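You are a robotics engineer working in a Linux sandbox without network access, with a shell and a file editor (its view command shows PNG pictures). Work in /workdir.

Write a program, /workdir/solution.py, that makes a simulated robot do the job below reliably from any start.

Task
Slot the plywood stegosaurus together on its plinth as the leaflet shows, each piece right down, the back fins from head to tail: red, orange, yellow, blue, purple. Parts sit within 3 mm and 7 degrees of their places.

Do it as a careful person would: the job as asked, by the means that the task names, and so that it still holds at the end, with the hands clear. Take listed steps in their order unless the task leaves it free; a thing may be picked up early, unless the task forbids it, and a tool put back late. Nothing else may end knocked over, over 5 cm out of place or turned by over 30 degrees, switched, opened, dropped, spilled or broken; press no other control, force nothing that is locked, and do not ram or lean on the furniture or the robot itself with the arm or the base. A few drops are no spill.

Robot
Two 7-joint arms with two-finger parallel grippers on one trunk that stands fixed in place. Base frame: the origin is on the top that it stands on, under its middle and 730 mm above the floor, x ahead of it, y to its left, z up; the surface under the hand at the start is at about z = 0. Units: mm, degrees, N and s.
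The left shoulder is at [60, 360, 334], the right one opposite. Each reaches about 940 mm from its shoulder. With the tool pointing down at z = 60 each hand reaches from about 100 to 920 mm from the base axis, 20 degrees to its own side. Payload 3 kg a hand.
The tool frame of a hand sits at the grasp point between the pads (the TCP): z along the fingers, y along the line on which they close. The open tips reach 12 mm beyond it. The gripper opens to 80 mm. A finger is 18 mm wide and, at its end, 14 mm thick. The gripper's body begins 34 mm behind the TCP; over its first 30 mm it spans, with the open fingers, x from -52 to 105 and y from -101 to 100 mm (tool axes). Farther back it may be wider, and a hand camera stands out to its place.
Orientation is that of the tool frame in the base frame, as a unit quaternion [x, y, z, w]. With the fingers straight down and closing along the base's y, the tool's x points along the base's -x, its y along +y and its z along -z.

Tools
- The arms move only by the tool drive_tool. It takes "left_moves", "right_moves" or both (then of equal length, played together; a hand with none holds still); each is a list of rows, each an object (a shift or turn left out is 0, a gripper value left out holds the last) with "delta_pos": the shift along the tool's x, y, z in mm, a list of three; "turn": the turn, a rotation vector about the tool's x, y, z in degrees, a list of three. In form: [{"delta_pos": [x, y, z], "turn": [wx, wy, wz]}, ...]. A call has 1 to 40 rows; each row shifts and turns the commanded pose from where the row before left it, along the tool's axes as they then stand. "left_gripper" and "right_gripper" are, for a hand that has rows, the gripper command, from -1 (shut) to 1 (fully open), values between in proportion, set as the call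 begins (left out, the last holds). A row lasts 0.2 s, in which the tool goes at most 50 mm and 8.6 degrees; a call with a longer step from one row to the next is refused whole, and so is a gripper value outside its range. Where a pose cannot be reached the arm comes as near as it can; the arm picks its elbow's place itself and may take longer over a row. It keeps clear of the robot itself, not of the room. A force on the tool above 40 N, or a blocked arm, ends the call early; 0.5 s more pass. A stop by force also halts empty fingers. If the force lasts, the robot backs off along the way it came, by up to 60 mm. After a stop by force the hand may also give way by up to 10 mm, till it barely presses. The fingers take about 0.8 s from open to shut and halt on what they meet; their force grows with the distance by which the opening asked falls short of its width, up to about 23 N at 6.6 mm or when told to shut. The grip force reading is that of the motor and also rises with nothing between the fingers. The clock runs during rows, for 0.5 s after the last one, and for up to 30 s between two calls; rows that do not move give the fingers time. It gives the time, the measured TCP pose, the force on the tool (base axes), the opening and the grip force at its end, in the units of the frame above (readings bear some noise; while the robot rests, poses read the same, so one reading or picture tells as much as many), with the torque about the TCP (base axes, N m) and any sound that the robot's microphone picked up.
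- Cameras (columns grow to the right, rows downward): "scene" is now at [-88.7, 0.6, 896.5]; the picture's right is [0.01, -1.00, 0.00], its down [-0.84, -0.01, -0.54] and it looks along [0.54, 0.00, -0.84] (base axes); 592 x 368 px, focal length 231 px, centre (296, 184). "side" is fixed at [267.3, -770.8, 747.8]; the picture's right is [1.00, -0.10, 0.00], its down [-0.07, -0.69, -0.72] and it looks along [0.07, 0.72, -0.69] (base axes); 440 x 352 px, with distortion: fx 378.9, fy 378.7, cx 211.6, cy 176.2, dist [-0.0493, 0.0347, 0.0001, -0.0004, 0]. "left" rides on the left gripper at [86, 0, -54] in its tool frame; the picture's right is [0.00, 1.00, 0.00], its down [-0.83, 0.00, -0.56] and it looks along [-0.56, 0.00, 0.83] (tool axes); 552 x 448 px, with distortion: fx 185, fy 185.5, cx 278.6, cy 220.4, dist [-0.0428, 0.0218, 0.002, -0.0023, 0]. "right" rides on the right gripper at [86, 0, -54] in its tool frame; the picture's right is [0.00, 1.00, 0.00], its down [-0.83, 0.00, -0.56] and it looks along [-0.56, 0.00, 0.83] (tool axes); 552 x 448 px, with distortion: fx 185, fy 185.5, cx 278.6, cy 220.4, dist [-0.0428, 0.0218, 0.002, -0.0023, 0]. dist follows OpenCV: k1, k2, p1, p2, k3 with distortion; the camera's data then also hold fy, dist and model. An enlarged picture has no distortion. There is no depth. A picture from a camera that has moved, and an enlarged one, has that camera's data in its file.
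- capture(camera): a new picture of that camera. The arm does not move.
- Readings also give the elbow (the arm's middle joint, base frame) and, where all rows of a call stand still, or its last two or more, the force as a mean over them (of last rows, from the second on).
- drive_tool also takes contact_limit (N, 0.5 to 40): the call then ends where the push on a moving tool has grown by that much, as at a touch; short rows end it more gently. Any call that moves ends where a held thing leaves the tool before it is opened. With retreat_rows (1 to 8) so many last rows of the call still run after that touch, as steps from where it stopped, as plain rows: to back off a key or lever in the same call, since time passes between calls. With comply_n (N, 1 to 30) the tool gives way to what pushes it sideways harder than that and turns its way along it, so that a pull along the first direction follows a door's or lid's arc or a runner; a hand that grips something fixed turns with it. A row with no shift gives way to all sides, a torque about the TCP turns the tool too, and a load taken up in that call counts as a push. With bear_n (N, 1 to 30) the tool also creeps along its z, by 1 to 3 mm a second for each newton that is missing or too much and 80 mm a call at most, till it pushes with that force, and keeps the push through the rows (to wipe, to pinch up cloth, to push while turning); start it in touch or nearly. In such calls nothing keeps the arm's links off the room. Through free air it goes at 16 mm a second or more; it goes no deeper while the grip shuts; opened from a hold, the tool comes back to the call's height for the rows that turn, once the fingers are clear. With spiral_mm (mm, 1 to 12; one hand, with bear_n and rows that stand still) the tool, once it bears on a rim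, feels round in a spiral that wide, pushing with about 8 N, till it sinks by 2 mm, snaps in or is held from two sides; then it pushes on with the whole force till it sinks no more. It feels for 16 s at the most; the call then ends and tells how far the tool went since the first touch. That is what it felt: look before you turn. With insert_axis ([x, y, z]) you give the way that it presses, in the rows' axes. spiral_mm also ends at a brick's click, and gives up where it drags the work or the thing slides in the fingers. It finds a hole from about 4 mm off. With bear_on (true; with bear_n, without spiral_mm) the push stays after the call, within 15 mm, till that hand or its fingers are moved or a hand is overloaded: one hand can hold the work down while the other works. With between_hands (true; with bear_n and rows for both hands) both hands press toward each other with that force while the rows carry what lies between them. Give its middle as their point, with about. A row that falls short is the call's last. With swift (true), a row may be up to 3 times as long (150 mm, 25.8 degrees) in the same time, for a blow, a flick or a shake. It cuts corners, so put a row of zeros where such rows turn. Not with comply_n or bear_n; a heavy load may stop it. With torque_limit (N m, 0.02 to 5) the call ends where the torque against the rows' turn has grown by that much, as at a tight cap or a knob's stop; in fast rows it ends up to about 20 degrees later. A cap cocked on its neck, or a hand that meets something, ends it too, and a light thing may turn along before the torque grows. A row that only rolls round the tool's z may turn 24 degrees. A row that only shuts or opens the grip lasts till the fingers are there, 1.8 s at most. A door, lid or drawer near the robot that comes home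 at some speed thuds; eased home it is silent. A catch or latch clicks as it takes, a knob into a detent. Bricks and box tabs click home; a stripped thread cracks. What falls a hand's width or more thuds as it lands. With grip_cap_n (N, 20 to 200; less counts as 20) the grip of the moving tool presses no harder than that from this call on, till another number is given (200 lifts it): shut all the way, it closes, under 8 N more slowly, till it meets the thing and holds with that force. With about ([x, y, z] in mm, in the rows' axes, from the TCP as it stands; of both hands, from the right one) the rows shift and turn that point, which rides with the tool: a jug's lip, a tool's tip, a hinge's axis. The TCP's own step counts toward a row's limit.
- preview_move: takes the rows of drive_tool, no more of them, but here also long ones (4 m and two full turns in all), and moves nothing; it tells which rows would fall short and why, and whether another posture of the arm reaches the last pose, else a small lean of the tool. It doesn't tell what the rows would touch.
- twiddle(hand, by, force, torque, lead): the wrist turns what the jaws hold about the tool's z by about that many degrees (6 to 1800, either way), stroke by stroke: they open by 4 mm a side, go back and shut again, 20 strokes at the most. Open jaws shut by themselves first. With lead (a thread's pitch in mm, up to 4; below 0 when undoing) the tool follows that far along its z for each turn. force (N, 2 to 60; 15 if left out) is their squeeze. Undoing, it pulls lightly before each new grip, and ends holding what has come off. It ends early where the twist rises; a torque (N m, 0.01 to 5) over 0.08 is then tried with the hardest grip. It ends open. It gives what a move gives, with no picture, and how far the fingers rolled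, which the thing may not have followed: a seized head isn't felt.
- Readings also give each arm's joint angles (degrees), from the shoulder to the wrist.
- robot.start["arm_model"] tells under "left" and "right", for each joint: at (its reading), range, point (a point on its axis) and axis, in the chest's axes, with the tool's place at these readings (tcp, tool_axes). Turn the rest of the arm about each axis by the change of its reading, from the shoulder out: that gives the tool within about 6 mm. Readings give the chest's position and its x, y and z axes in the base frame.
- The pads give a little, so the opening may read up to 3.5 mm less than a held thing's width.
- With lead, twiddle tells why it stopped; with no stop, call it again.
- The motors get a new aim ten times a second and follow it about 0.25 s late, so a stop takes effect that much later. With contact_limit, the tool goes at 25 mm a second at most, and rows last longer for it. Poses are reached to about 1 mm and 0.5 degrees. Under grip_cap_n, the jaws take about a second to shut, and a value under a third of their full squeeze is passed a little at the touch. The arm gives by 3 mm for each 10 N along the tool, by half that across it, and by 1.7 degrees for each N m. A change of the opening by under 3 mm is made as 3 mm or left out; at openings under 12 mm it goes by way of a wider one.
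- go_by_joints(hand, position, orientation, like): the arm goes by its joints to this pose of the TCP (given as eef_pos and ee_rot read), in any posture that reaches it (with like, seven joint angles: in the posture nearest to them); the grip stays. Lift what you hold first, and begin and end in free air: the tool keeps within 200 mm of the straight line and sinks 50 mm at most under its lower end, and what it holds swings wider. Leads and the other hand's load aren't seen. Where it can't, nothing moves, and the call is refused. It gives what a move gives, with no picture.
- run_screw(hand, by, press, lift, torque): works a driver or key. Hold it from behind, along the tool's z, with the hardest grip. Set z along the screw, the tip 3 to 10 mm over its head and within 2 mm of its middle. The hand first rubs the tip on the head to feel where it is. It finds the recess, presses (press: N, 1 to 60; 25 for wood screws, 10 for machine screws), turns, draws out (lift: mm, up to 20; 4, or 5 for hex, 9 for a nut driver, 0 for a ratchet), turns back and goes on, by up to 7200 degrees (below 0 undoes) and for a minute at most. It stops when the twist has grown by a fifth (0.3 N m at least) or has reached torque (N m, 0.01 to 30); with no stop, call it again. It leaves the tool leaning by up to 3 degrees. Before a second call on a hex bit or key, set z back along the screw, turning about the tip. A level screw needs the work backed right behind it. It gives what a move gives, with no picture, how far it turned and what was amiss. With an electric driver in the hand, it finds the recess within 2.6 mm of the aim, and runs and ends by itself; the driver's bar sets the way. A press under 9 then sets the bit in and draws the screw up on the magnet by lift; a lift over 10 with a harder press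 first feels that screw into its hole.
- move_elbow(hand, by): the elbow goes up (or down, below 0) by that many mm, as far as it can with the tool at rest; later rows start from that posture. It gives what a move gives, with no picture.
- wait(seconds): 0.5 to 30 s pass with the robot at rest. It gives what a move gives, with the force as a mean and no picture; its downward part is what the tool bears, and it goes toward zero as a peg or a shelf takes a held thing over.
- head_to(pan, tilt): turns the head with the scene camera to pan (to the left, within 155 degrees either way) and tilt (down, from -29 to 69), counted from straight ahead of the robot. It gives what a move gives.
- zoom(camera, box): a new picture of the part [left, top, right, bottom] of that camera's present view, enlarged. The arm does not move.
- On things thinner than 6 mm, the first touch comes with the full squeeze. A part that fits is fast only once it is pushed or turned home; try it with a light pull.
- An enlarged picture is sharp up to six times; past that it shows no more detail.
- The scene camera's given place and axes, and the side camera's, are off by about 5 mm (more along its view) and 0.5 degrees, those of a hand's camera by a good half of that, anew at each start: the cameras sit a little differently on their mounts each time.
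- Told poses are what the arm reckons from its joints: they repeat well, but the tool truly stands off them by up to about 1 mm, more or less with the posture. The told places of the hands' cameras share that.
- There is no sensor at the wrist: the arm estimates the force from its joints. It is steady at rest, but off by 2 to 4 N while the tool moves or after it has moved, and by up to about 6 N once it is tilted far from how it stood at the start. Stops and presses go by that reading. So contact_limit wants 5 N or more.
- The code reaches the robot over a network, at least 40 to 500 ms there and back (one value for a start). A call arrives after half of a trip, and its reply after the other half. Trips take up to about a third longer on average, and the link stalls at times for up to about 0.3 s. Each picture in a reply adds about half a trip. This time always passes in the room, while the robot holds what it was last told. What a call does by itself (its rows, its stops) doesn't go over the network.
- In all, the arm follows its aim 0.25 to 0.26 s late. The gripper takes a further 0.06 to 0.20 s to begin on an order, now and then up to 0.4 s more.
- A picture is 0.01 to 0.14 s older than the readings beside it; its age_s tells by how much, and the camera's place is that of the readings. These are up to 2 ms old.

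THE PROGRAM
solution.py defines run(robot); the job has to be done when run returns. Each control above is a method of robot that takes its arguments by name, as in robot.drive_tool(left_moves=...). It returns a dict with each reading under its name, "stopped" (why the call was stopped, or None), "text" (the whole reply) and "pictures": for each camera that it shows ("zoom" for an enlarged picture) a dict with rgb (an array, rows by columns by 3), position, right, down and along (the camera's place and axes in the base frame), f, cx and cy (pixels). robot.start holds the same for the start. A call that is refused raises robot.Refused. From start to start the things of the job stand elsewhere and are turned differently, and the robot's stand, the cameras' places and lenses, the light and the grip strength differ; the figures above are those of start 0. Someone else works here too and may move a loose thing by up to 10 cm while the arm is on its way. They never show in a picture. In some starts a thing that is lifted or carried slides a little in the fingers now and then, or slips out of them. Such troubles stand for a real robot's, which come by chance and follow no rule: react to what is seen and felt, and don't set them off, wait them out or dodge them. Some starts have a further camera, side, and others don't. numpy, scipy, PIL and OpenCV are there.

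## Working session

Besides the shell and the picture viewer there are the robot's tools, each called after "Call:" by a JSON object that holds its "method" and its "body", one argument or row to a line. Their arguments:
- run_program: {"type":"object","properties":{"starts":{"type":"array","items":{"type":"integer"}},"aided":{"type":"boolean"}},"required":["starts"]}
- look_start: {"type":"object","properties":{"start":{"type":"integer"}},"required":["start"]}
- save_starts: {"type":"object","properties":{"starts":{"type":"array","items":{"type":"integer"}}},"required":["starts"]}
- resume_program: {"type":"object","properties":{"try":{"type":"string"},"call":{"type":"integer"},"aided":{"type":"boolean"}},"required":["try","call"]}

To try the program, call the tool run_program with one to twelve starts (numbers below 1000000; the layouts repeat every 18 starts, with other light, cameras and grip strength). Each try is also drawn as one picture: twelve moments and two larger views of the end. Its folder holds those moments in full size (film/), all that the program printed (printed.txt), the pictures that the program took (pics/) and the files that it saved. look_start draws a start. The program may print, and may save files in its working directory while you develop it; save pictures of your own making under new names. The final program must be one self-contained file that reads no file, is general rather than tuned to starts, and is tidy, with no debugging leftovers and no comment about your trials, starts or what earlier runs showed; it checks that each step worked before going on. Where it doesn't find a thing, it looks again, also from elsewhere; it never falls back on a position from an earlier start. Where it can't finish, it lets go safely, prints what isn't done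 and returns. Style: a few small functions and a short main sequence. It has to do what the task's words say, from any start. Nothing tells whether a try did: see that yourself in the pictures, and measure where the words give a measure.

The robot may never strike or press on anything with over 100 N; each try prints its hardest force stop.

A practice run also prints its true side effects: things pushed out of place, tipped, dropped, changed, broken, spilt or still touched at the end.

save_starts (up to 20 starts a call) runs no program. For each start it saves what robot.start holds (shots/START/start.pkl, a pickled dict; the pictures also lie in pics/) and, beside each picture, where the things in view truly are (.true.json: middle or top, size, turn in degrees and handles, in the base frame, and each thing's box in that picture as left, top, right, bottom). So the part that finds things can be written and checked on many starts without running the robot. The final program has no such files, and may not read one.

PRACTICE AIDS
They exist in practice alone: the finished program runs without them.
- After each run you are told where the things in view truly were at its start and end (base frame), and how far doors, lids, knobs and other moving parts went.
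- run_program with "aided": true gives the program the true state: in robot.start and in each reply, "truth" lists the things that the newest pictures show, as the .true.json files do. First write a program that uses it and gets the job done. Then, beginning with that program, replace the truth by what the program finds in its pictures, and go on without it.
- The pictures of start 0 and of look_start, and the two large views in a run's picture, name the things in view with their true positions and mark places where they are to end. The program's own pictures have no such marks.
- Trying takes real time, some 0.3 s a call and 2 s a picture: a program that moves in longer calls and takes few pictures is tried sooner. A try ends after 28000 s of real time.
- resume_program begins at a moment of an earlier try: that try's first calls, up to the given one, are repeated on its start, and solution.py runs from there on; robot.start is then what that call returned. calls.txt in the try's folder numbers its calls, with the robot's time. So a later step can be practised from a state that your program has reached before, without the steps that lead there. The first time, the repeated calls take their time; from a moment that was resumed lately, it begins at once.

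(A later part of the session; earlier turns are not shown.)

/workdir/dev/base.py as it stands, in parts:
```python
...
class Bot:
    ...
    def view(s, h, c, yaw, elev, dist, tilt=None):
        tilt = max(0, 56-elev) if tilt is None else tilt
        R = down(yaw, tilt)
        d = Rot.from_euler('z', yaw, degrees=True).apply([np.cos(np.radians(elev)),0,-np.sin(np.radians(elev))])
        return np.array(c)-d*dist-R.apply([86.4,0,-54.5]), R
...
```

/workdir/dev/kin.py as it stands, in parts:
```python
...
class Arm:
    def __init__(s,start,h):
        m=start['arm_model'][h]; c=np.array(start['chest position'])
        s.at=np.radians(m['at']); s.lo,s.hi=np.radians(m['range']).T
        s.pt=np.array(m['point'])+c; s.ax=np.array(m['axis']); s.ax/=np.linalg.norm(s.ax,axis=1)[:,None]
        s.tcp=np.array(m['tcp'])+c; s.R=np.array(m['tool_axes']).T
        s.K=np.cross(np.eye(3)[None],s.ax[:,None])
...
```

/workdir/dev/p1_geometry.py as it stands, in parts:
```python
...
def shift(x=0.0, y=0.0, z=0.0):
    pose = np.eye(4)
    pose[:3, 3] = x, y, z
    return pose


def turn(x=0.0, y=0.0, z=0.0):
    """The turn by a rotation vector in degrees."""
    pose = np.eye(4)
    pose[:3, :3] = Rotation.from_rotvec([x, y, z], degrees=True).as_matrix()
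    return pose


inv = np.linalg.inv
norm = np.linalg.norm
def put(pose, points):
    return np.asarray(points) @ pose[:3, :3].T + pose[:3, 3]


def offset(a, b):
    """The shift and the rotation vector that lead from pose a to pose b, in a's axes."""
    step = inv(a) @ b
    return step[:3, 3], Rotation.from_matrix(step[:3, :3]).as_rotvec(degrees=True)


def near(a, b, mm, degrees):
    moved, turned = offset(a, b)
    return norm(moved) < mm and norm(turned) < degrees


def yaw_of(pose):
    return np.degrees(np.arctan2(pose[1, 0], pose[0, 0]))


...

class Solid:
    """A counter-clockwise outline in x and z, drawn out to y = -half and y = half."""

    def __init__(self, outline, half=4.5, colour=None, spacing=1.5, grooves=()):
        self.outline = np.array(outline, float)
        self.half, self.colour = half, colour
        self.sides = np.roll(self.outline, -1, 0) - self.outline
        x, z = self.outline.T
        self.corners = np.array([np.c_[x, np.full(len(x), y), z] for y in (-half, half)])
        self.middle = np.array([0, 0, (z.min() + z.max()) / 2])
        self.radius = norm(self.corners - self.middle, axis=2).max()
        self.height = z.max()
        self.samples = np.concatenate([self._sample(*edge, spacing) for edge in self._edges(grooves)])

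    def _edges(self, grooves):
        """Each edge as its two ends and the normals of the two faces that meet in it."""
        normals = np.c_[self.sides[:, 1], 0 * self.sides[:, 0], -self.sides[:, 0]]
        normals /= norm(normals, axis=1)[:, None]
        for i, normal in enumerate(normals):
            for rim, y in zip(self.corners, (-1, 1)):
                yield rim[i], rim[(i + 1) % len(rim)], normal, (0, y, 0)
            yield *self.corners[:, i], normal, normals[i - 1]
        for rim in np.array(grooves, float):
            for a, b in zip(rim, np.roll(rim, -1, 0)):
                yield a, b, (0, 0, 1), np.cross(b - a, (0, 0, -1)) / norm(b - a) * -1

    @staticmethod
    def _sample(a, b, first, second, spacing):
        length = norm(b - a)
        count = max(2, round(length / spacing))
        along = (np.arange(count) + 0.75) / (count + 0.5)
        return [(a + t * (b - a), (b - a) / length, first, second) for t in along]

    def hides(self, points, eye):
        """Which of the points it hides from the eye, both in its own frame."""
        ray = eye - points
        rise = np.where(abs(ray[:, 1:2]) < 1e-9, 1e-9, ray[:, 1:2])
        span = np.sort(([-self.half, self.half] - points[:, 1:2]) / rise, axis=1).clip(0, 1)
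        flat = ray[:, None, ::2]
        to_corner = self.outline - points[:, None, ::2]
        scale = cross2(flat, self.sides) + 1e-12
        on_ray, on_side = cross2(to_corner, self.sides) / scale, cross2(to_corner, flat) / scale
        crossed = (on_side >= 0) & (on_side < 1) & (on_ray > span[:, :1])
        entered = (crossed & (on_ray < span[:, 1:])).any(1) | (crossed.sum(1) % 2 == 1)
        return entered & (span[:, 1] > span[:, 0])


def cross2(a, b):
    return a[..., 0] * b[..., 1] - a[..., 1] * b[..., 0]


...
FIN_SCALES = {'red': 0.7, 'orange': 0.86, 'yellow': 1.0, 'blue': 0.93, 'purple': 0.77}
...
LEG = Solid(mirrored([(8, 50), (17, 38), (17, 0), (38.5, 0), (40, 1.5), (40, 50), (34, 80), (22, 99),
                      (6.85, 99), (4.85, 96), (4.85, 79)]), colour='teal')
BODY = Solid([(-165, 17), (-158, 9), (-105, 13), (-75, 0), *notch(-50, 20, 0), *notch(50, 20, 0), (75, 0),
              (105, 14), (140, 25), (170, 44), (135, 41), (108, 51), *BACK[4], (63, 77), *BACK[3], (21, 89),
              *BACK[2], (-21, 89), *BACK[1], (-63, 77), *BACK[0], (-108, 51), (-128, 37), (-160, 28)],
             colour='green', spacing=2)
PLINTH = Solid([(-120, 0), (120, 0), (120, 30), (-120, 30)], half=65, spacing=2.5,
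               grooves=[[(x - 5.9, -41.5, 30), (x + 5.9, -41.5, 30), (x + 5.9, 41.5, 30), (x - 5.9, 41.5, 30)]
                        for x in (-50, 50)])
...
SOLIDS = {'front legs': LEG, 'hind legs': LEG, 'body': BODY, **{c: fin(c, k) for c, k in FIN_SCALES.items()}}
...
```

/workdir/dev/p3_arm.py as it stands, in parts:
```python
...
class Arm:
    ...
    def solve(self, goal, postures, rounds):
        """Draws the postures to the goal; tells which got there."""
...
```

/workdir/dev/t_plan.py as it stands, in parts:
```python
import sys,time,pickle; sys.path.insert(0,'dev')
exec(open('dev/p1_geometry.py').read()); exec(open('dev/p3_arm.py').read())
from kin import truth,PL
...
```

View /workdir/pics/m.png

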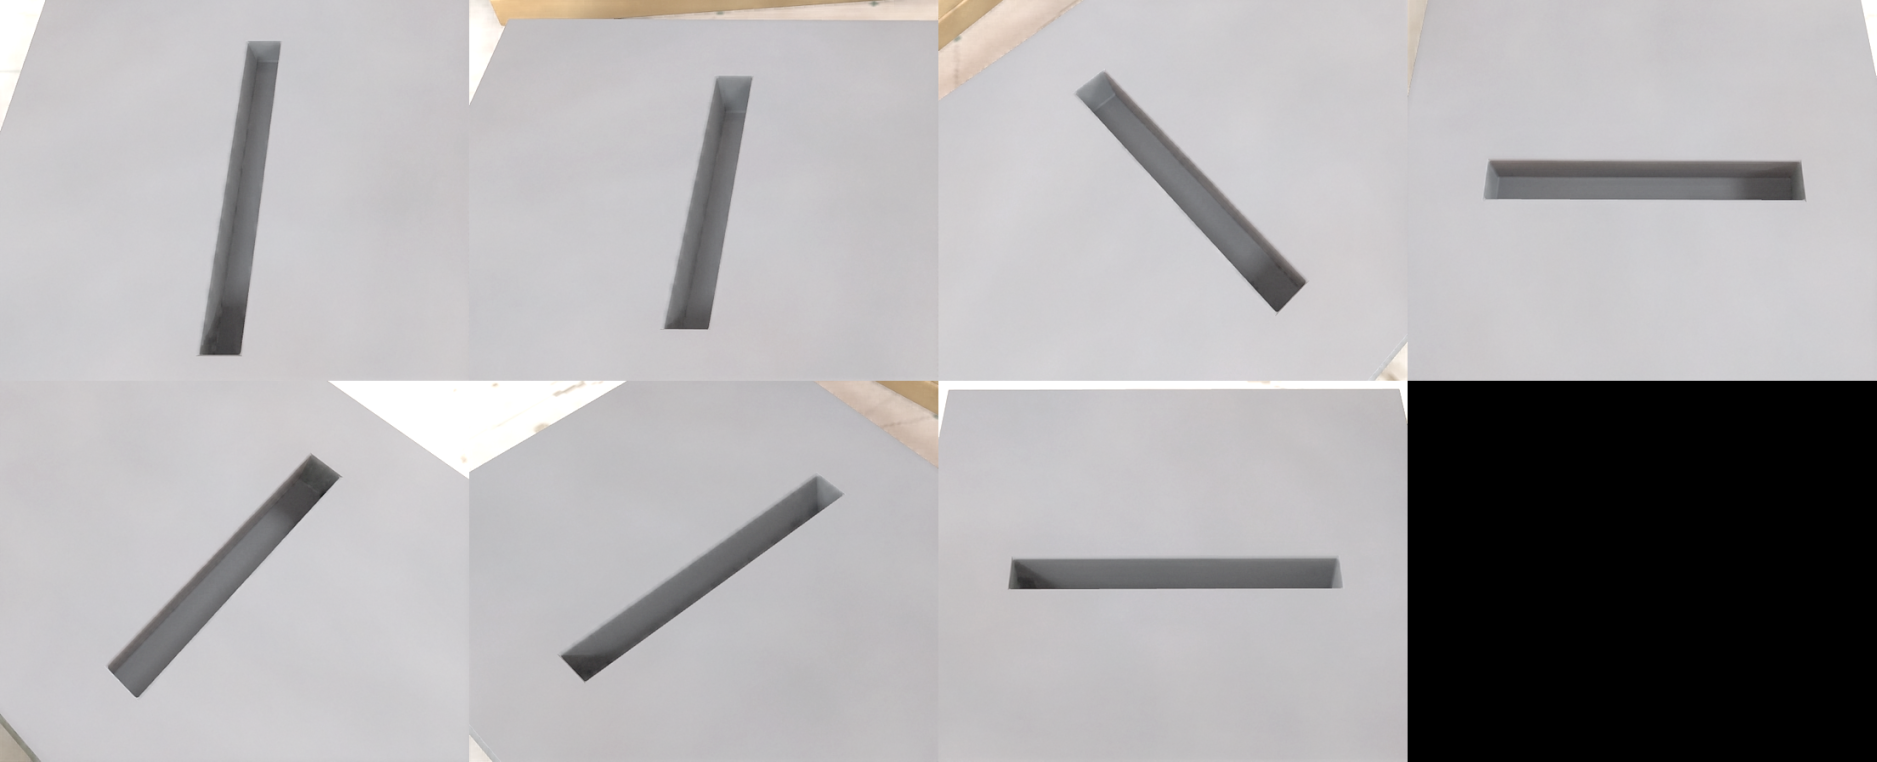

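```bash
cd /workdir; python - <<'E'
s=open('dev/p1_geometry.py').read()
old=s[s.index("class Solid:"):s.index("    def hides(")]
new='''class Solid:
    """A counter-clockwise outline in x and z, drawn out to y = -half and y = half."""

    def __init__(self, outline, half=4.5, colour=None, spacing=1.5, grooves=()):
        self.outline = np.array(outline, float)
        self.half, self.colour = half, colour
        self.sides = np.roll(self.outline, -1, 0) - self.outline
        x, z = self.outline.T
        self.corners = np.array([np.c_[x, np.full(len(x), y), z] for y in (-half, half)])
        self.normals = np.c_[self.sides[:, 1], 0 * x, -self.sides[:, 0]] / norm(self.sides, axis=1)[:, None]
        self.height = z.max()
        self.middle = np.array([0, 0, self.height / 2])
        self.radius = norm(self.corners - self.middle, axis=2).max()
        self.samples = np.concatenate([sample_edge(*edge, spacing) for edge in self._edges(grooves)])
        self.patches = np.array(list(self._patches()))

    def _edges(self, grooves):
        """Each edge as its two ends and the normals of the two faces that meet in it."""
        for i, normal in enumerate(self.normals):
            for rim, y in zip(self.corners, (-1, 1)):
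                yield rim[i], rim[(i + 1) % len(rim)], normal, (0, y, 0)
            yield *self.corners[:, i], normal, self.normals[i - 1]
        for rim in np.array(grooves, float):
            for a, b in zip(rim, np.roll(rim, -1, 0)):
                yield a, b, (0, 0, 1), np.cross((0, 0, 1), b - a) / norm(b - a)

    def _patches(self):
        """Bits of the surface, each as a point and its normal times its area."""
        contour = self.outline.astype(np.float32)
        cell = np.sqrt(cv2.contourArea(contour) / 50)
        low, high = self.outline.min(0) + cell / 2, self.outline.max(0)
        for x in np.arange(low[0], high[0], cell):
            for z in np.arange(low[1], high[1], cell):
                if cv2.pointPolygonTest(contour, (x, z), False) > 0:
                    yield from (((x, s * self.half, z), (0, s * cell ** 2, 0)) for s in (-1, 1))
        across = max(2, round(2 * self.half / cell))
        for (x, z), side, normal in zip(self.outline, self.sides, self.normals):
            count = round(norm(side) / cell)
            for t in (np.arange(count) + 0.5) / max(count, 1):
                for y in self.half * ((2 * np.arange(across) + 1) / across - 1):
                    yield (x + t * side[0], y, z + t * side[1]), normal * norm(side) * 2 * self.half / count / across

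'''
s=s.replace(old,new)
s=s.replace('''def cross2(a, b):''','''def sample_edge(a, b, first, second, spacing):
    length = norm(b - a)
    count = max(2, round(length / spacing))
    along = (np.arange(count) + 0.75) / (count + 0.5)
    return [(a + t * (b - a), (b - a) / length, first, second) for t in along]


def cross2(a, b):''')
s=s.replace("half=65, spacing=2.5,","half=65, colour='slate', spacing=2.5,").replace("5.9","5.0").replace("41.5","41")
open('dev/p1_geometry.py','w').write(s)
E
cat > dev/p2_vision.py <<'E'

# ---------------------------------------------------------------- vision

PAINTS = {'red': (2, 11, 0.45), 'orange': (22, 8, 0.64), 'yellow': (46, 11, 0.66), 'green': (104, 42, 0.28),
          'teal': (172, 22, 0.25), 'blue': (228, 12, 0.40), 'purple': (290, 42, 0.28)}


def frame_of(picture):
    pose = shift(*picture['position'])
    pose[:3, :3] = Rotation.from_matrix([picture[k] for k in ('right', 'down', 'along')]).as_matrix().T
    return pose


def white_of(picture):
    """The colour of the bare top and walls as this camera shows it."""
    pixels = picture['rgb'].reshape(-1, 3).astype(float)
    low, high = pixels.min(1), pixels.max(1)
    pale = pixels[(low > np.percentile(low, 30)) & (high < 245) & (low > 0.6 * high)]
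    return np.median(pale / pale.mean(1, keepdims=True), 0) * np.median(pale)


def lookup(image, spots):
    spots = spots.astype(np.float32)
    return cv2.remap(image, spots[..., 0], spots[..., 1], cv2.INTER_LINEAR)


class View:
    """A picture, the place it was taken from, and the solids known to stand in the way."""

    def __init__(self, picture, white, pose, blockers=()):
        self.pose, self.blockers = pose, list(blockers)
        self.focal, self.centre = picture['f'], np.array([picture['cx'], picture['cy']]) - 0.5
        self.image = cv2.GaussianBlur((picture['rgb'] / white).astype(np.float32), (0, 0), 0.7)
        self.size = np.array(self.image.shape[1::-1])
        self.hsv = cv2.cvtColor(cv2.GaussianBlur(self.image, (0, 0), 0.6), cv2.COLOR_RGB2HSV)
        self.masks = {}

    def project(self, points):
        local = put(inv(self.pose), points)
        return local[..., :2] / np.maximum(local[..., 2:], 1) * self.focal + self.centre

    def mask(self, colour):
        if colour not in self.masks:
            hue, saturation, value = cv2.split(self.hsv)
            if colour == 'slate':
                hit = (value < 0.78) & (saturation * value < 0.15)
            else:
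                middle, width, least = PAINTS[colour]
                hit = (abs((hue - middle + 180) % 360 - 180) < width) & (saturation > least) & (saturation * value > 0.04)
            self.masks[colour] = hit.astype(np.float32)
        return self.masks[colour]

    def shows(self, points, blockers=()):
        spots = self.project(points)
        shown = ((spots > 4) & (spots < self.size - 5)).all(1)
        for solid, pose in (*self.blockers, *blockers):
            back = inv(pose)
            shown[shown] = ~solid.hides(put(back, points[shown]), put(back, self.pose[:3, 3]))
        return shown


class Edges:
    """The edges of a solid at a pose, and where a view shows them within so many mm of there."""

    def __init__(self, view, solid, pose, reach, floor=-np.inf):
        eye = put(inv(pose), view.pose[:3, 3])
        points, along, first, second = solid.samples.transpose(1, 0, 2)
        facing = [np.sum((eye - points) * normal, 1) > 0 for normal in (first, second)]
        outer = facing[0] != facing[1]
        keep = (outer | (facing[0] & (np.sum(first * second, 1) < 0.96))) & (put(pose, points)[:, 2] > floor)
        outside = put(pose, points + 0.1 * (first + second))
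        keep[keep] = view.shows(outside[keep], [(solid, pose)])
        self.view, self.points, self.outer = view, points[keep], outer[keep]
        self.scale = view.focal / norm(eye - self.points, axis=1)
        self.spots = view.project(put(pose, self.points))
        tangents = view.project(put(pose, self.points + 0.1 * along[keep])) - self.spots
        self.lengths = (norm(tangents, axis=1) / 0.1 / self.scale).clip(0, 1)
        self.normals = tangents[:, ::-1] * (1, -1) / (norm(tangents, axis=1)[:, None] + 1e-9)
        self.normals *= np.sign(np.sum((view.project(outside[keep]) - self.spots) * self.normals, 1))[:, None]
        self.weights = np.zeros(0)
        if keep.any():
            self.reach = float(np.clip(reach * np.median(self.scale), 1.5, 45))
            self._seek(view.mask(solid.colour))

    def _seek(self, mask):
        steps = np.arange(-np.ceil(self.reach) - 3, np.ceil(self.reach) + 3.1, 0.5)
        lines = self.spots[:, None] + steps[:, None] * self.normals[:, None]
        aside = self.normals[:, None, ::-1] * (1, -1)
        profile = sum(lookup(self.view.image, lines + k * aside) for k in (-1.5, 0, 1.5)) / 3
        paint = lookup(mask, lines)
        slope = norm(profile[:, 6:-4] - profile[:, 4:-6], axis=2)
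        before, top, after = slope[:, :-2], slope[:, 1:-1], slope[:, 2:]
        inner, outer = paint[:, 1:-11], paint[:, 11:-1]
        peaks = top * (top >= after) * (top > before) * inner
        likely = np.where(self.outer[:, None], 1 - 0.85 * outer, outer) * np.exp(-(steps[6:-6] / self.reach) ** 2)
        best = np.arange(len(top)), (np.sqrt(peaks) * likely).argmax(1)
        bend = np.minimum(before - 2 * top + after, -1e-6)[best]
        found = steps[6:-6][best[1]] + (0.25 * (before - after)[best] / bend).clip(-0.5, 0.5)
        self.spots = self.spots + found[:, None] * self.normals
        self.weights = ((peaks * (likely > 0.01))[best] / 0.08 - 0.15).clip(0, 1) * self.lengths

    def misses(self, pose):
        return np.sum((self.view.project(put(pose, self.points)) - self.spots) * self.normals, 1)

    def support(self, pose):
        """The share of the outline that the picture bears out."""
        close = (abs(self.misses(pose)) < 0.8 + 0.25 * self.scale) & (self.weights > 0.1 * self.lengths)
        return (self.lengths * close)[self.outer].sum() / max(self.lengths[self.outer].sum(), 20)


def nudge(step):
    return shift(*step[:3]) @ turn(*step[3:])


def fit(views, solid, guess, spread, reach=4.0, floor=-np.inf, start=None):
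    """The pose near the guess that lays the solid's edges on those seen, and its support.

    The spread tells how far the guess may be off: in mm along, and degrees about, the solid's axes.
    """
    pose, spread = guess if start is None else start, np.array(spread, float)
    for reach in np.maximum(reach * np.array([1, 0.7, 0.45, 0.25, 0.12, 0]), 0.5):
        seen = [edges for edges in (Edges(v, solid, pose, reach, floor) for v in views) if edges.weights.sum() > 5]
        if not seen:
            return guess, 0.0
        for _ in range(3):
            normal, pull = np.diag(spread ** -2), np.concatenate(offset(guess, pose)) / spread ** 2
            for edges in seen:
                miss = edges.misses(pose)
                slope = np.array([edges.misses(pose @ nudge(step)) - miss for step in 0.01 * np.eye(6)]) / 0.01
                noise = 0.25 * edges.reach
                weights = edges.weights / (1 + (miss / noise) ** 2) / (2 * noise ** 2)
                normal, pull = normal + slope * weights @ slope.T, pull + slope @ (weights * miss)
            pose = pose @ nudge(-np.linalg.solve(normal, pull))
    return pose, max(edges.support(pose) for edges in seen)


def cover(view, solid, poses, floor):
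    """For each pose, the solid's area in the picture that has its colour, less the rest of that area."""
    points, faces = solid.patches.transpose(1, 0, 2).astype(np.float32)
    local = (inv(view.pose) @ poses).astype(np.float32)
    spots = points @ local[:, :3, :3].transpose(0, 2, 1) + local[:, None, :3, 3]
    depth = np.maximum(spots[..., 2], 20)
    area = -np.einsum('mkj,mkj->mk', faces @ local[:, :3, :3].transpose(0, 2, 1), spots) / depth ** 3
    area *= (area > 0) & (poses[:, 2, :3] @ points.T + poses[:, 2, 3:] > floor)
    others = sum(view.mask(colour) for colour in PAINTS if colour != solid.colour)
    worth = 2 * view.mask(solid.colour) - 1 + 0.6 * others
    return np.sum(area * lookup(worth, spots[..., :2] / depth[..., None] * view.focal + view.centre), 1)


def search(view, solid, poses, spread, floor=-np.inf, tries=5):
    """Fits the solid from the most promising of many poses; gives (pose, support), the best first."""
    if not len(poses):
        return []
    scores = np.concatenate([cover(view, solid, part, floor) for part in np.array_split(poses, len(poses) // 3000 + 1)])
    marks = solid.radius * np.array([(0.7, 0, 0.7, 1 / solid.radius), (-0.7, 0, 0.7, 1 / solid.radius)])
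    ends, found = poses @ marks.T, []
    while len(found) < tries and scores.max() > 0:
        best = scores.argmax()
        found.append(fit([view], solid, poses[best], spread, 5, floor))
        scores[norm(ends - ends[best], axis=1).max(1) < 0.12 * solid.radius] = 0
    return sorted(found, key=lambda result: -result[1])


def placings(view, solid, stance, low, high, turns):
    """Poses of the solid in a stance all over a patch of the top, wherever its colour is near."""
    step = max(3, solid.radius / 25)
    x, y = np.meshgrid(np.arange(low[0], high[0], step), np.arange(low[1], high[1], step))
    core = put(stance, solid.middle)
    places = np.stack([x, y, np.full(x.shape, core[2])], 2)
    size = int(12 * view.focal / norm(view.pose[:3, 3] - places.mean((0, 1)))) | 1
    places = places[lookup(cv2.blur(view.mask(solid.colour), (size, size)), view.project(places)) > 0.2]
    poses = np.array([turn(z=yaw) @ shift(*-core) @ stance for yaw in turns]) + np.zeros((len(places), 1, 4, 4))
    poses[:, :, :3, 3] += places[:, None]
    return poses.reshape(-1, 4, 4)
E
cat > dev/lib.py <<'E'
import sys,time,pickle,os
for _f in ('p1_geometry','p2_vision','p3_arm'): exec(open(f'/workdir/dev/{_f}.py').read())
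np.set_printoptions(suppress=True,linewidth=190,precision=2)
def draw(view,items,sc=1.5,flip=False,gamma=.8):
    im=np.clip(170*np.clip(view.image,0,9)**gamma,0,255).astype(np.uint8)[:448,:,::-1]
    im=cv2.resize(im,None,fx=sc,fy=sc,interpolation=cv2.INTER_CUBIC)
    for it in items:
        solid,pose=it[:2]; e=Edges(view,solid,pose,.5,*it[2:])
        if not len(e.weights): continue
        for q,w,m,k in zip(view.project(put(pose,e.points)),e.weights/(e.lengths+1e-9),e.misses(pose),e.scale):
            c=(255,255,255) if w>.1 and abs(m)<.8+.25*k else (255,0,255)
            cv2.circle(im,(int((q[0]+.5)*sc),int((q[1]+.5)*sc)),1,c,-1)
    return im[::-1,::-1].copy() if flip else im
def mont(ims,cols,out='/workdir/pics/m.png',sc=1):
    H=max(i.shape[0] for i in ims); W=max(i.shape[1] for i in ims); rows=(len(ims)+cols-1)//cols
    M=np.zeros((rows*H,cols*W,3),np.uint8)
    for k,i in enumerate(ims): M[k//cols*H:k//cols*H+i.shape[0],k%cols*W:k%cols*W+i.shape[1]]=i
    cv2.imwrite(out,cv2.resize(M,None,fx=sc,fy=sc,interpolation=cv2.INTER_AREA))
def six(p): return np.r_[p[:3,3],Rotation.from_matrix(p[:3,:3]).as_euler('xyz',degrees=True)]
E
cat > dev/t_survey.py <<'E'
exec(open('dev/lib.py').read())
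ims=[]
for s in (0,5,6,10,14,16):
    D=pickle.load(open(f'runs/006_start{s}/data.pkl','rb')); W=white_of(D['start']['pictures']['scene']); print(s,W)
    V=[View(D[k],W,frame_of(D[k])) for k in ('s0','s1','s2')]; items=[[],[],[]]
    T={(t['name'],tuple(t['centre'])):t for k in ('s0','s1','s2','rightover','leftover') for t in D[k]['truth']}.values()
    for name,solid in [('plinth',PLINTH),('leg',LEG),('body',BODY)]+[(c+' back',SOLIDS[c]) for c in FIN_SCALES]:
        t0=time.time(); out=[]
        for i,v in enumerate(V):
            st=np.eye(4) if name=='plinth' else shift(z=12)
            P=placings(v,solid,st,(60,-700),(560,620),range(0,360 if name=='body' else 180,6))
            R=search(v,solid,P,(10,10,1,.5,.5,10),-1 if name=='plinth' else 25)
            out.append(f'{len(P)}:'+' '.join(f'({p[0,3]:.0f},{p[1,3]:.0f},{yaw_of(p):.0f}|{q:.2f})' for p,q in R[:2]))
            if R: items[i].append((solid,R[0][0],25))
        print(' ',name[:6],[(*t['centre'][:2],t['yaw']) for t in T if name in t['name']],*out,f'{time.time()-t0:.1f}s')
    ims+=[draw(v,it,1) for v,it in zip(V,items)]
mont(ims[:9],3)
E
python dev/t_survey.py
```

```text
0 [205.09 184.01 160.17]
  plinth [(290.0, -50.0, -90.0)] 116400:(283,-65,90|0.99) (283,-65,90|0.98) 106950:(283,-65,90|1.00) (283,-65,90|0.88) 93060:(283,-65,90|0.99) (283,-56,90|0.49) 7.4s
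  leg [(231.0, 245.0, 16.0), (246.0, 191.0, 16.0), (238.0, 218.0, -74.0)] 16500:(239,175,16|0.95) (224,228,16|0.94) 16770:(238,174,16|0.95) (224,228,16|0.95) 0: 0.4s
  body [(426.0, 14.0, -83.0), (426.0, 16.0, 7.0)] 21480:(417,1,-83|0.96) (416,0,97|0.72) 22200:(417,0,-83|0.97) (416,0,97|0.70) 18120:(417,1,-83|0.97) (417,0,96|0.85) 0.8s
  red ba [(321.0, -295.0, 17.0)] 0: 5940:(312,-309,16|0.93) (312,-309,16|0.93) 5220:(312,-309,16|0.90) (312,-309,16|0.89) 0.2s
  orange [(359.0, -421.0, 17.0)] 0: 0: 7980:(349,-436,16|0.83) (349,-436,16|0.83) 0.1s
  yellow [(333.0, -337.0, 17.0)] 0: 9210:(324,-351,16|0.95) (324,-351,16|0.95) 9090:(324,-351,16|0.95) (324,-351,16|0.95) 0.3s
  blue b [(308.0, -252.0, 17.0)] 0: 7260:(299,-267,16|0.90) (299,-267,16|0.90) 6570:(300,-267,16|0.93) (300,-267,16|0.93) 0.2s
  purple [(346.0, -379.0, 17.0)] 0: 6990:(337,-394,16|0.89) (337,-394,16|0.89) 6540:(336,-393,16|0.95) (337,-393,16|0.95) 0.2s
5 [185.87 185.38 189.65]
  plinth [(290.0, 50.0, -90.0)] 148260:(286,51,90|0.99) (276,51,90|0.52) 138600:(286,51,90|1.00) (276,51,90|0.49) 91860:(297,35,91|0.43) (280,41,94|0.34) 9.1s
  leg [(374.0, 354.0, -13.0), (362.0, 300.0, -13.0), (368.0, 327.0, -103.0)] 31680:(369,356,168|0.96) (369,356,168|0.96) 29010:(356,301,167|0.96) (356,301,167|0.96) 0: 0.6s
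  body [(439.0, 36.0, -90.0), (439.0, 39.0, 0.0)] 21900:(435,41,-89|1.00) (434,41,91|0.73) 21900:(435,41,-89|1.00) (434,41,91|0.72) 15900:(435,41,-89|1.00) (434,41,91|0.84) 0.9s
  red ba [(349.0, -234.0, 33.0)] 1170:(366,-223,150|0.00) (366,-223,162|0.00) 6420:(346,-232,33|0.92) (346,-232,33|0.92) 5580:(346,-231,32|0.87) (346,-231,32|0.87) 0.2s
  orange [(421.0, -345.0, 33.0)] 0: 8400:(418,-343,33|0.90) (418,-343,33|0.89) 8010:(418,-342,33|0.85) (418,-342,33|0.85) 0.3s
  yellow [(373.0, -271.0, 33.0)] 0: 9450:(370,-269,33|0.95) (370,-269,33|0.95) 9090:(370,-269,33|0.92) (370,-269,33|0.92) 0.3s
  blue b [(325.0, -197.0, 33.0)] 6900:(321,-195,33|0.93) (321,-195,32|0.93) 7800:(322,-195,33|0.96) (322,-195,33|0.95) 7080:(322,-195,32|0.91) (322,-195,32|0.90) 0.4s
  purple [(397.0, -308.0, 33.0)] 0: 7740:(394,-306,32|0.93) (394,-306,32|0.93) 6870:(394,-305,33|0.93) (394,-305,33|0.93) 0.2s
6 [189.07 183.   177.07]
  plinth [(290.0, -150.0, -90.0)] 98490:(297,-123,89|0.59) (296,-114,89|0.36) 91260:(295,-149,91|0.55) (296,-139,90|0.43) 115440:(295,-148,89|0.77) (297,-139,90|0.61) 7.5s
  leg [(309.0, 113.0, 10.0), (319.0, 58.0, 10.0), (314.0, 86.0, -80.0)] 15870:(327,60,10|1.00) (317,117,10|0.94) 16020:(327,60,10|0.99) (317,116,10|0.91) 6900:(327,60,10|0.99) (327,60,10|0.99) 0.6s
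  body [(409.0, -97.0, -90.0), (409.0, -94.0, 0.0)] 20220:(415,-93,-90|1.00) (414,-93,90|0.79) 24120:(415,-93,-90|1.00) (414,-93,90|0.68) 21660:(415,-93,-90|1.00) (414,-93,90|0.70) 1.0s
  red ba [(216.0, -433.0, -18.0)] 240: 810: 780: 0.0s
  orange [(176.0, -559.0, -18.0)] 0: 0: 0: 0.0s
  yellow [(203.0, -475.0, -18.0)] 0: 0: 0: 0.0s
  blue b [(229.0, -391.0, -18.0)] 90: 1350: 1590: 0.0s
  purple [(189.0, -517.0, -18.0)] 570: 1560: 930: 0.0s
10 [165.21 166.32 166.7 ]
  plinth [(290.0, -150.0, -90.0)] 106200:(285,-140,90|0.37) (293,-138,95|0.35) 97470:(284,-149,93|0.61) (278,-149,90|0.47) 90300:(285,-149,91|0.81) (278,-149,90|0.54) 7.7s
  leg [(181.0, 146.0, -30.0), (154.0, 98.0, -30.0), (167.0, 122.0, -120.0)] 21390:(178,144,151|0.97) (178,144,151|0.97) 19200:(179,144,151|0.98) (179,144,151|0.98) 3390:(149,94,154|0.92) (152,97,141|0.88) 0.6s
  body [(431.0, -216.0, -89.0), (431.0, -213.0, 1.0)] 11820:(423,-204,93|0.46) (422,-197,93|0.45) 22440:(426,-211,-89|0.97) (425,-211,91|0.72) 19920:(426,-211,-89|0.97) (424,-211,91|0.73) 0.9s
  red ba [(264.0, -373.0, -2.0)] 150: 4050:(259,-367,-5|0.89) (259,-367,-5|0.89) 4830:(259,-369,-3|0.79) (259,-369,177|0.79) 0.2s
  orange [(260.0, -505.0, -2.0)] 0: 450: 2370: 0.0s
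  yellow [(263.0, -417.0, -2.0)] 0: 0: 2580:(272,-400,128|0.18) 0.0s
  blue b [(265.0, -329.0, -2.0)] 330: 8430:(261,-326,178|0.96) (261,-326,178|0.96) 6870:(260,-326,178|0.95) (260,-326,-2|0.95) 0.3s
  purple [(261.0, -461.0, -2.0)] 810: 1260: 1590: 0.0s
14 [165.05 166.68 175.5 ]
  plinth [(290.0, -50.0, -90.0)] 112050:(289,-57,90|0.99) (291,-56,89|0.75) 105300:(289,-57,90|0.98) (300,-57,90|0.84) 88650:(289,-57,90|0.99) (291,-56,89|0.77) 7.6s
  leg [(213.0, 215.0, 23.0), (235.0, 163.0, 23.0), (224.0, 189.0, -67.0)] 16530:(234,158,23|0.98) (221,152,23|0.91) 16590:(234,158,23|0.97) (212,208,23|0.93) 0: 0.4s
  body [(402.0, -75.0, -91.0), (402.0, -73.0, -1.0)] 21240:(401,-80,-91|1.00) (401,-80,89|0.76) 22860:(401,-80,-91|1.00) (401,-79,89|0.68) 20040:(401,-79,-91|1.00) (400,-79,89|0.72) 1.0s
  red ba [(278.0, -332.0, 6.0)] 0: 6600:(278,-341,6|0.96) (278,-341,6|0.96) 5580:(277,-340,6|0.96) (278,-340,6|0.95) 0.2s
  orange [(292.0, -464.0, 6.0)] 0: 0: 1830: 0.0s
  yellow [(283.0, -376.0, 6.0)] 0: 7860:(283,-385,6|0.77) (283,-385,6|0.77) 7560:(283,-384,4|0.79) (283,-385,5|0.76) 0.3s
  blue b [(273.0, -289.0, 6.0)] 330: 8550:(273,-297,6|0.98) (273,-297,6|0.97) 6840:(273,-297,6|0.94) (273,-297,6|0.93) 0.3s
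  purple [(288.0, -420.0, 6.0)] 0: 2220: 3240:(310,-435,147|0.39) (310,-434,147|0.38) 0.1s
16 [160.86 165.94 174.46]
  plinth [(290.0, 100.0, -90.0)] 135030:(281,106,90|0.99) (271,106,90|0.57) 114090:(281,106,90|0.98) (270,106,90|0.44) 77400:(313,69,81|0.37) (309,71,85|0.35) 8.3s
  leg [(307.0, 352.0, -10.0), (297.0, 296.0, -10.0), (302.0, 324.0, -100.0)] 30540:(300,359,170|0.98) (300,359,170|0.98) 12960:(289,303,170|0.95) (289,303,170|0.94) 0: 0.6s
  body [(429.0, 39.0, -94.0), (429.0, 42.0, -4.0)] 22080:(419,47,-94|0.99) (418,47,86|0.71) 22320:(419,47,-94|1.00) (419,47,-94|1.00) 14580:(419,47,-94|0.99) (419,47,86|0.79) 0.9s
  red ba [(278.0, -126.0, -10.0)] 4260:(268,-122,169|1.00) (268,-122,169|1.00) 4560:(268,-122,169|0.97) (268,-122,169|0.97) 3960:(267,-122,169|0.99) (267,-122,169|0.99) 0.3s
  orange [(255.0, -256.0, -10.0)] 0: 5340:(244,-252,169|0.95) (244,-252,169|0.95) 5130:(243,-251,169|0.87) (243,-251,169|0.87) 0.2s
  yellow [(271.0, -169.0, -10.0)] 4380:(259,-165,169|0.72) (259,-165,169|0.72) 4920:(260,-164,169|0.83) (260,-164,169|0.83) 4800:(259,-165,170|0.81) (259,-165,170|0.80) 0.3s
  blue b [(286.0, -83.0, -10.0)] 4530:(275,-77,170|1.00) (275,-77,170|1.00) 5130:(276,-78,170|0.98) (276,-78,170|0.96) 4080:(275,-77,170|1.00) (282,-79,170|0.77) 0.3s
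  purple [(263.0, -213.0, -10.0)] 870: 5460:(252,-208,169|0.94) (252,-208,169|0.93) 4350:(251,-207,169|0.89) (251,-207,169|0.89) 0.2s
```

```bash
cd /workdir; cat > dev/t_mask.py <<'E'
exec(open('dev/lib.py').read())
ims=[]
for s in (6,10,14):
    D=pickle.load(open(f'runs/006_start{s}/data.pkl','rb')); W=white_of(D['start']['pictures']['scene'])
    v=View(D['s2'],W,frame_of(D['s2']))
    ims+=[draw(v,[],1),cv2.cvtColor((v.mask('slate')*255).astype(np.uint8),8),cv2.applyColorMap(np.clip(v.hsv[...,2]*200,0,255).astype(np.uint8),cv2.COLORMAP_JET)]
mont(ims,3)
for s in (0,5,6,10,14,16):
    D=pickle.load(open(f'runs/006_start{s}/data.pkl','rb'))
    for cam,ks in (('scene',['s1']),('left',['leftpl0','leftpl1','leftpl3']),('right',['rightpl2','rightover'])):
        W=white_of(D['start']['pictures'][cam]); o=[]
        for k in ks:
            v=View(D[k],W,frame_of(D[k])); c=D['plinth']
            g=np.array([(c[0]+x,c[1]+y,30) for x in range(-45,46,10) for y in (-95,-80,-20,0,20,80,95)])
            t=np.array([(c[0]+x,c[1]+y,0) for x in (-120,-100,-90) for y in range(-140,141,20)])
            h=lookup(v.hsv,v.project(g[v.shows(g)])[None])[0]; u=lookup(v.hsv,v.project(t)[None])[0]; u=u[u[:,2]>0]
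            o.append(f'V{np.percentile(h[:,2],[5,95])} C{np.percentile(h[:,1]*h[:,2],95):.2f} t{np.percentile(u[:,2],[5,50]) if len(u) else 0}')
        print(s,cam,*o)
E
python dev/t_mask.py
```

```text
0 scene V[0.4  0.95] C0.07 t[0.79 0.93]
0 left V[0.2 1. ] C0.07 t[0.94 1.03] V[0.17 0.98] C0.07 t[0.9  0.98] V[0.2  0.98] C0.07 t[0.94 1.  ]
0 right V[0.15 0.88] C0.06 t[0.87 0.97] V[0.16 0.57] C0.06 t[0.84 0.93]
5 scene V[0.21 0.85] C0.07 t[0.85 0.92]
5 left V[0.26 0.97] C0.08 t[0.7 1. ] V[0.19 0.99] C0.08 t[0.98 1.06] V[0.28 1.02] C0.08 t[1.   1.06]
5 right V[0.29 1.18] C0.09 t[1.1  1.19] V[0.2  0.68] C0.07 t[1.04 1.13]
6 scene V[0.23 0.85] C0.34 t[0.93 0.97]
6 left V[0.45 0.84] C0.35 t[0.87 0.95] V[0.38 0.88] C0.33 t[0.89 0.94] V[0.39 0.89] C0.34 t[0.9  0.97]
6 right V[0.28 0.87] C0.35 t[0.86 0.93] V[0.44 0.95] C0.38 t[0.88 0.95]
10 scene V[0.37 1.1 ] C0.06 t[0.52 0.9 ]
10 left V[0.39 1.06] C0.06 t[0.22 0.92] V[0.21 1.1 ] C0.07 t[0.47 0.91] V[0.4  1.09] C0.07 t[0.44 0.97]
10 right V[0.33 1.03] C0.05 t[0.5 0.9] V[0.33 0.89] C0.04 t[0.79 0.83]
14 scene V[0.54 0.97] C0.09 t[0.79 0.96]
14 left V[0.24 1.06] C0.09 t[0.53 1.06] V[0.2  0.97] C0.08 t[0.87 0.97] V[0.22 0.99] C0.09 t[0.9  1.02]
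14 right V[0.19 0.93] C0.08 t[0.93 1.05] V[0.17 0.55] C0.07 t[0.8  0.93]
16 scene V[0.5  0.78] C0.34 t[0.82 0.93]
16 left V[0.44 0.79] C0.41 t[0.35 0.94] V[0.54 0.92] C0.48 t[0.96 1.05] V[0.44 0.71] C0.39 t[0.96 1.03]
16 right V[0.34 0.73] C0.28 t[0.98 1.02] V[0.38 0.68] C0.27 t[0.9  0.97]
```

View /workdir/pics/m.png

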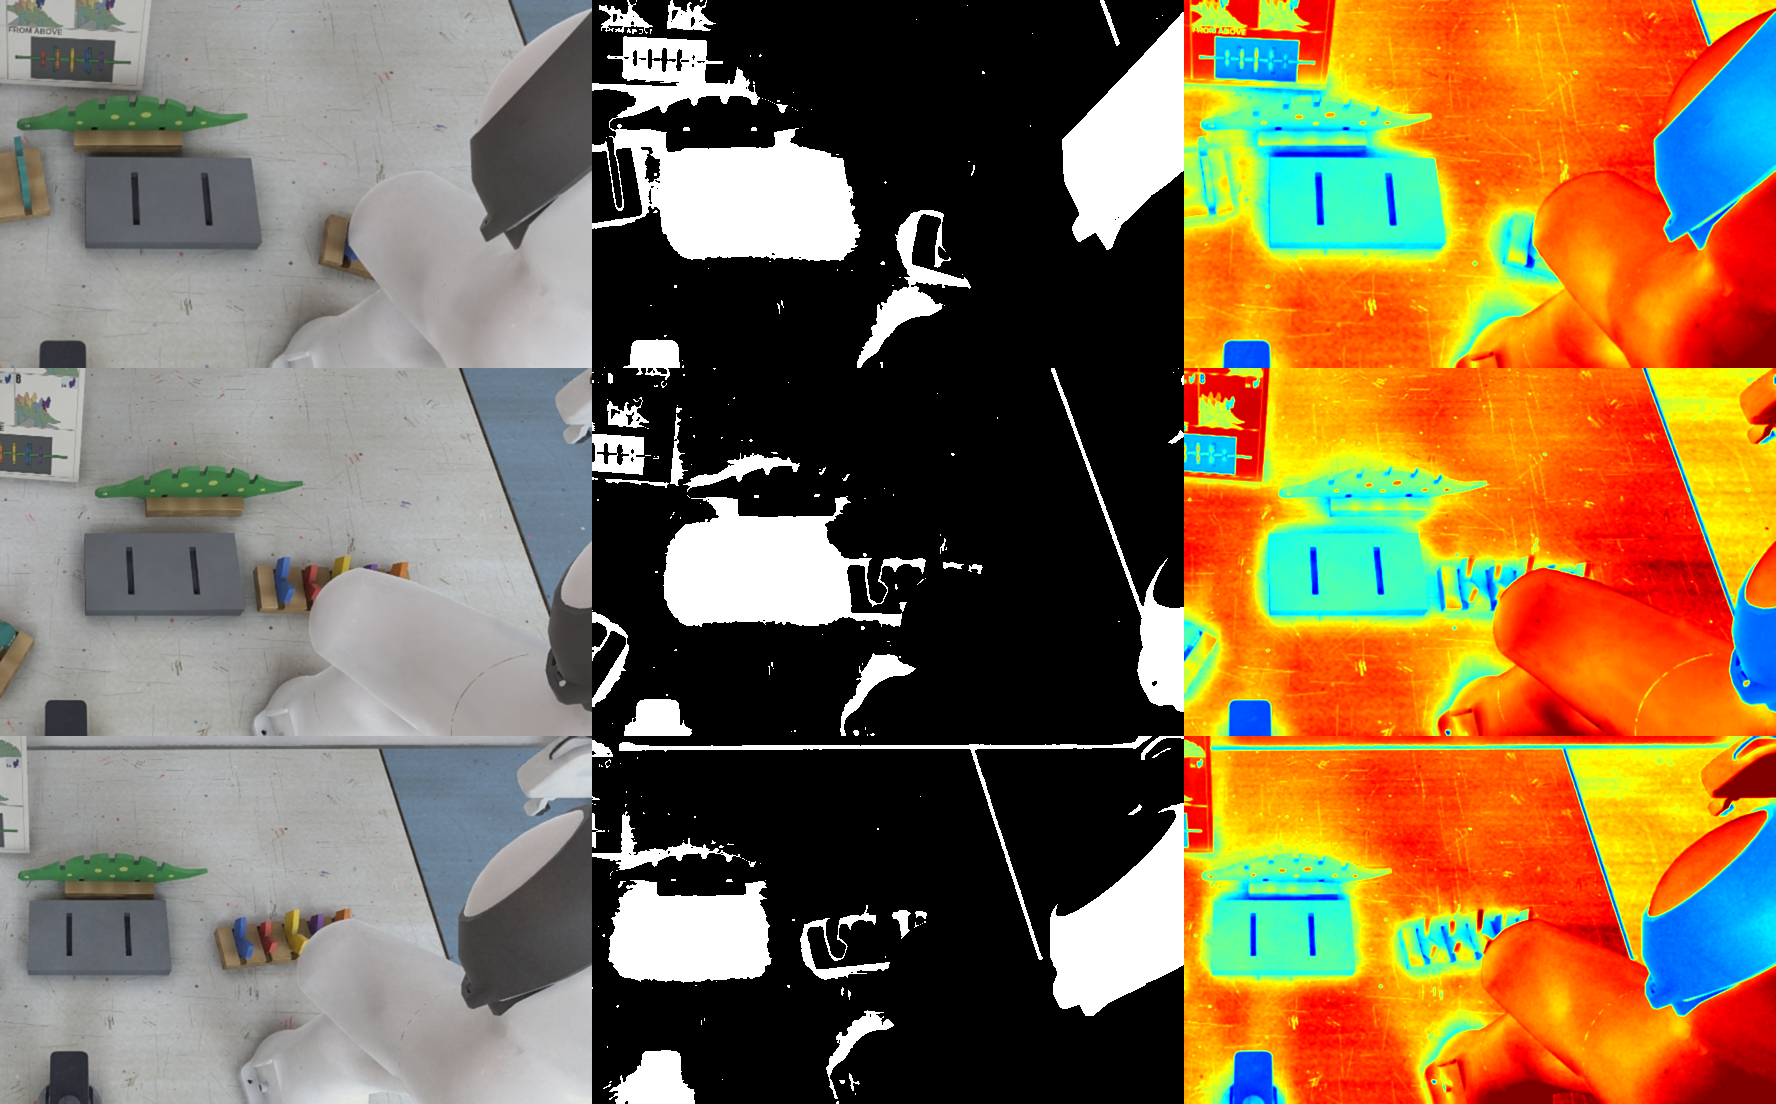

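```bash
cd /workdir; cat > dev/t_mask.py <<'E'
exec(open('dev/lib.py').read())
PLS={0:(290,-50),5:(290,50),6:(290,-150),10:(290,-150),14:(290,-50),16:(290,100)}
for s in (0,5,6,10,14,16):
    D=pickle.load(open(f'runs/006_start{s}/data.pkl','rb'))
    for cam,ks in (('scene',['s1']),('left',['leftpl0','leftpl1','leftpl3']),('right',['rightpl2','rightover'])):
        W=white_of(D['start']['pictures'][cam]); o=[]
        for k in ks:
            v=View(D[k],W,frame_of(D[k])); c=PLS[s]
            g=np.array([(c[0]+x,c[1]+y,30) for x in range(-40,41,5) for y in (-95,-80,-20,0,20,80,95)])
            t=np.array([(c[0]+x,c[1]+y,0) for x in (-110,-100,-95) for y in range(-140,141,10)])
            h=lookup(v.image,v.project(g[v.shows(g)])[None])[0]; u=lookup(v.image,v.project(t)[None])[0]; u=u[u[:,2]>0]
            o.append(f'V{np.percentile(h.max(1),[15,50,90])} B/R{np.percentile(h[:,2]/h[:,0],[10,90])} t{np.percentile(u[:,2]/u[:,0],[50,90]) if len(u) else 0}')
        print(s,cam,*o)
E
python dev/t_mask.py
```

```text
0 scene V[0.55 0.56 0.58] B/R[1.09 1.12] t[1.01 1.03]
0 left V[0.59 0.61 0.62] B/R[1.1  1.13] t[1.   1.02] V[0.57 0.58 0.6 ] B/R[1.1  1.12] t[0.99 1.01] V[0.57 0.59 0.6 ] B/R[1.11 1.13] t[1.   1.02]
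0 right V[0.54 0.56 0.58] B/R[1.1  1.12] t[1.   1.02] V[0.52 0.54 0.56] B/R[1.08 1.11] t[0.99 1.02]
5 scene V[0.54 0.56 0.57] B/R[1.12 1.14] t[1.   1.01]
5 left V[0.6  0.61 0.62] B/R[1.13 1.15] t[1.   1.02] V[0.63 0.64 0.66] B/R[1.13 1.15] t[1.   1.02] V[0.62 0.64 0.65] B/R[1.13 1.15] t[1.01 1.02]
5 right V[0.69 0.71 0.73] B/R[1.11 1.13] t[1.   1.02] V[0.63 0.64 0.66] B/R[1.11 1.13] t[1.   1.01]
6 scene V[0.53 0.55 0.57] B/R[1.11 1.13] t[0.99 1.01]
6 left V[0.51 0.54 0.55] B/R[1.11 1.14] t[0.99 1.01] V[0.51 0.52 0.54] B/R[1.11 1.13] t[1.   1.01] V[0.53 0.54 0.56] B/R[1.12 1.14] t[1.   1.01]
6 right V[0.49 0.51 0.52] B/R[1.06 1.09] t[0.96 0.97] V[0.5  0.51 0.53] B/R[1.06 1.08] t[0.96 0.97]
10 scene V[0.54 0.56 0.57] B/R[1.11 1.13] t[0.99 1.  ]
10 left V[0.53 0.55 0.57] B/R[1.12 1.15] t[0.98 1.  ] V[0.54 0.55 0.56] B/R[1.12 1.14] t[0.99 1.  ] V[0.56 0.57 0.59] B/R[1.13 1.15] t[0.99 1.01]
10 right V[0.5  0.52 0.53] B/R[1.08 1.11] t[0.97 0.99] V[0.45 0.46 0.47] B/R[1.07 1.1 ] t[0.97 0.98]
14 scene V[0.56 0.58 0.61] B/R[1.14 1.18] t[1.01 1.03]
14 left V[0.62 0.65 0.68] B/R[1.13 1.16] t[1.   1.02] V[0.57 0.58 0.61] B/R[1.13 1.16] t[0.99 1.02] V[0.59 0.61 0.64] B/R[1.13 1.15] t[1.   1.02]
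14 right V[0.58 0.6  0.63] B/R[1.11 1.14] t[1.   1.01] V[0.5  0.51 0.54] B/R[1.11 1.14] t[0.99 1.02]
16 scene V[0.55 0.56 0.57] B/R[1.14 1.17] t[1.   1.03]
16 left V[0.58 0.6  0.61] B/R[1.13 1.17] t[1.   1.03] V[0.63 0.64 0.66] B/R[1.14 1.17] t[1.   1.03] V[0.59 0.61 0.63] B/R[1.13 1.17] t[1.   1.02]
16 right V[0.61 0.62 0.63] B/R[1.13 1.15] t[1.   1.02] V[0.56 0.56 0.57] B/R[1.13 1.15] t[1.   1.01]
```

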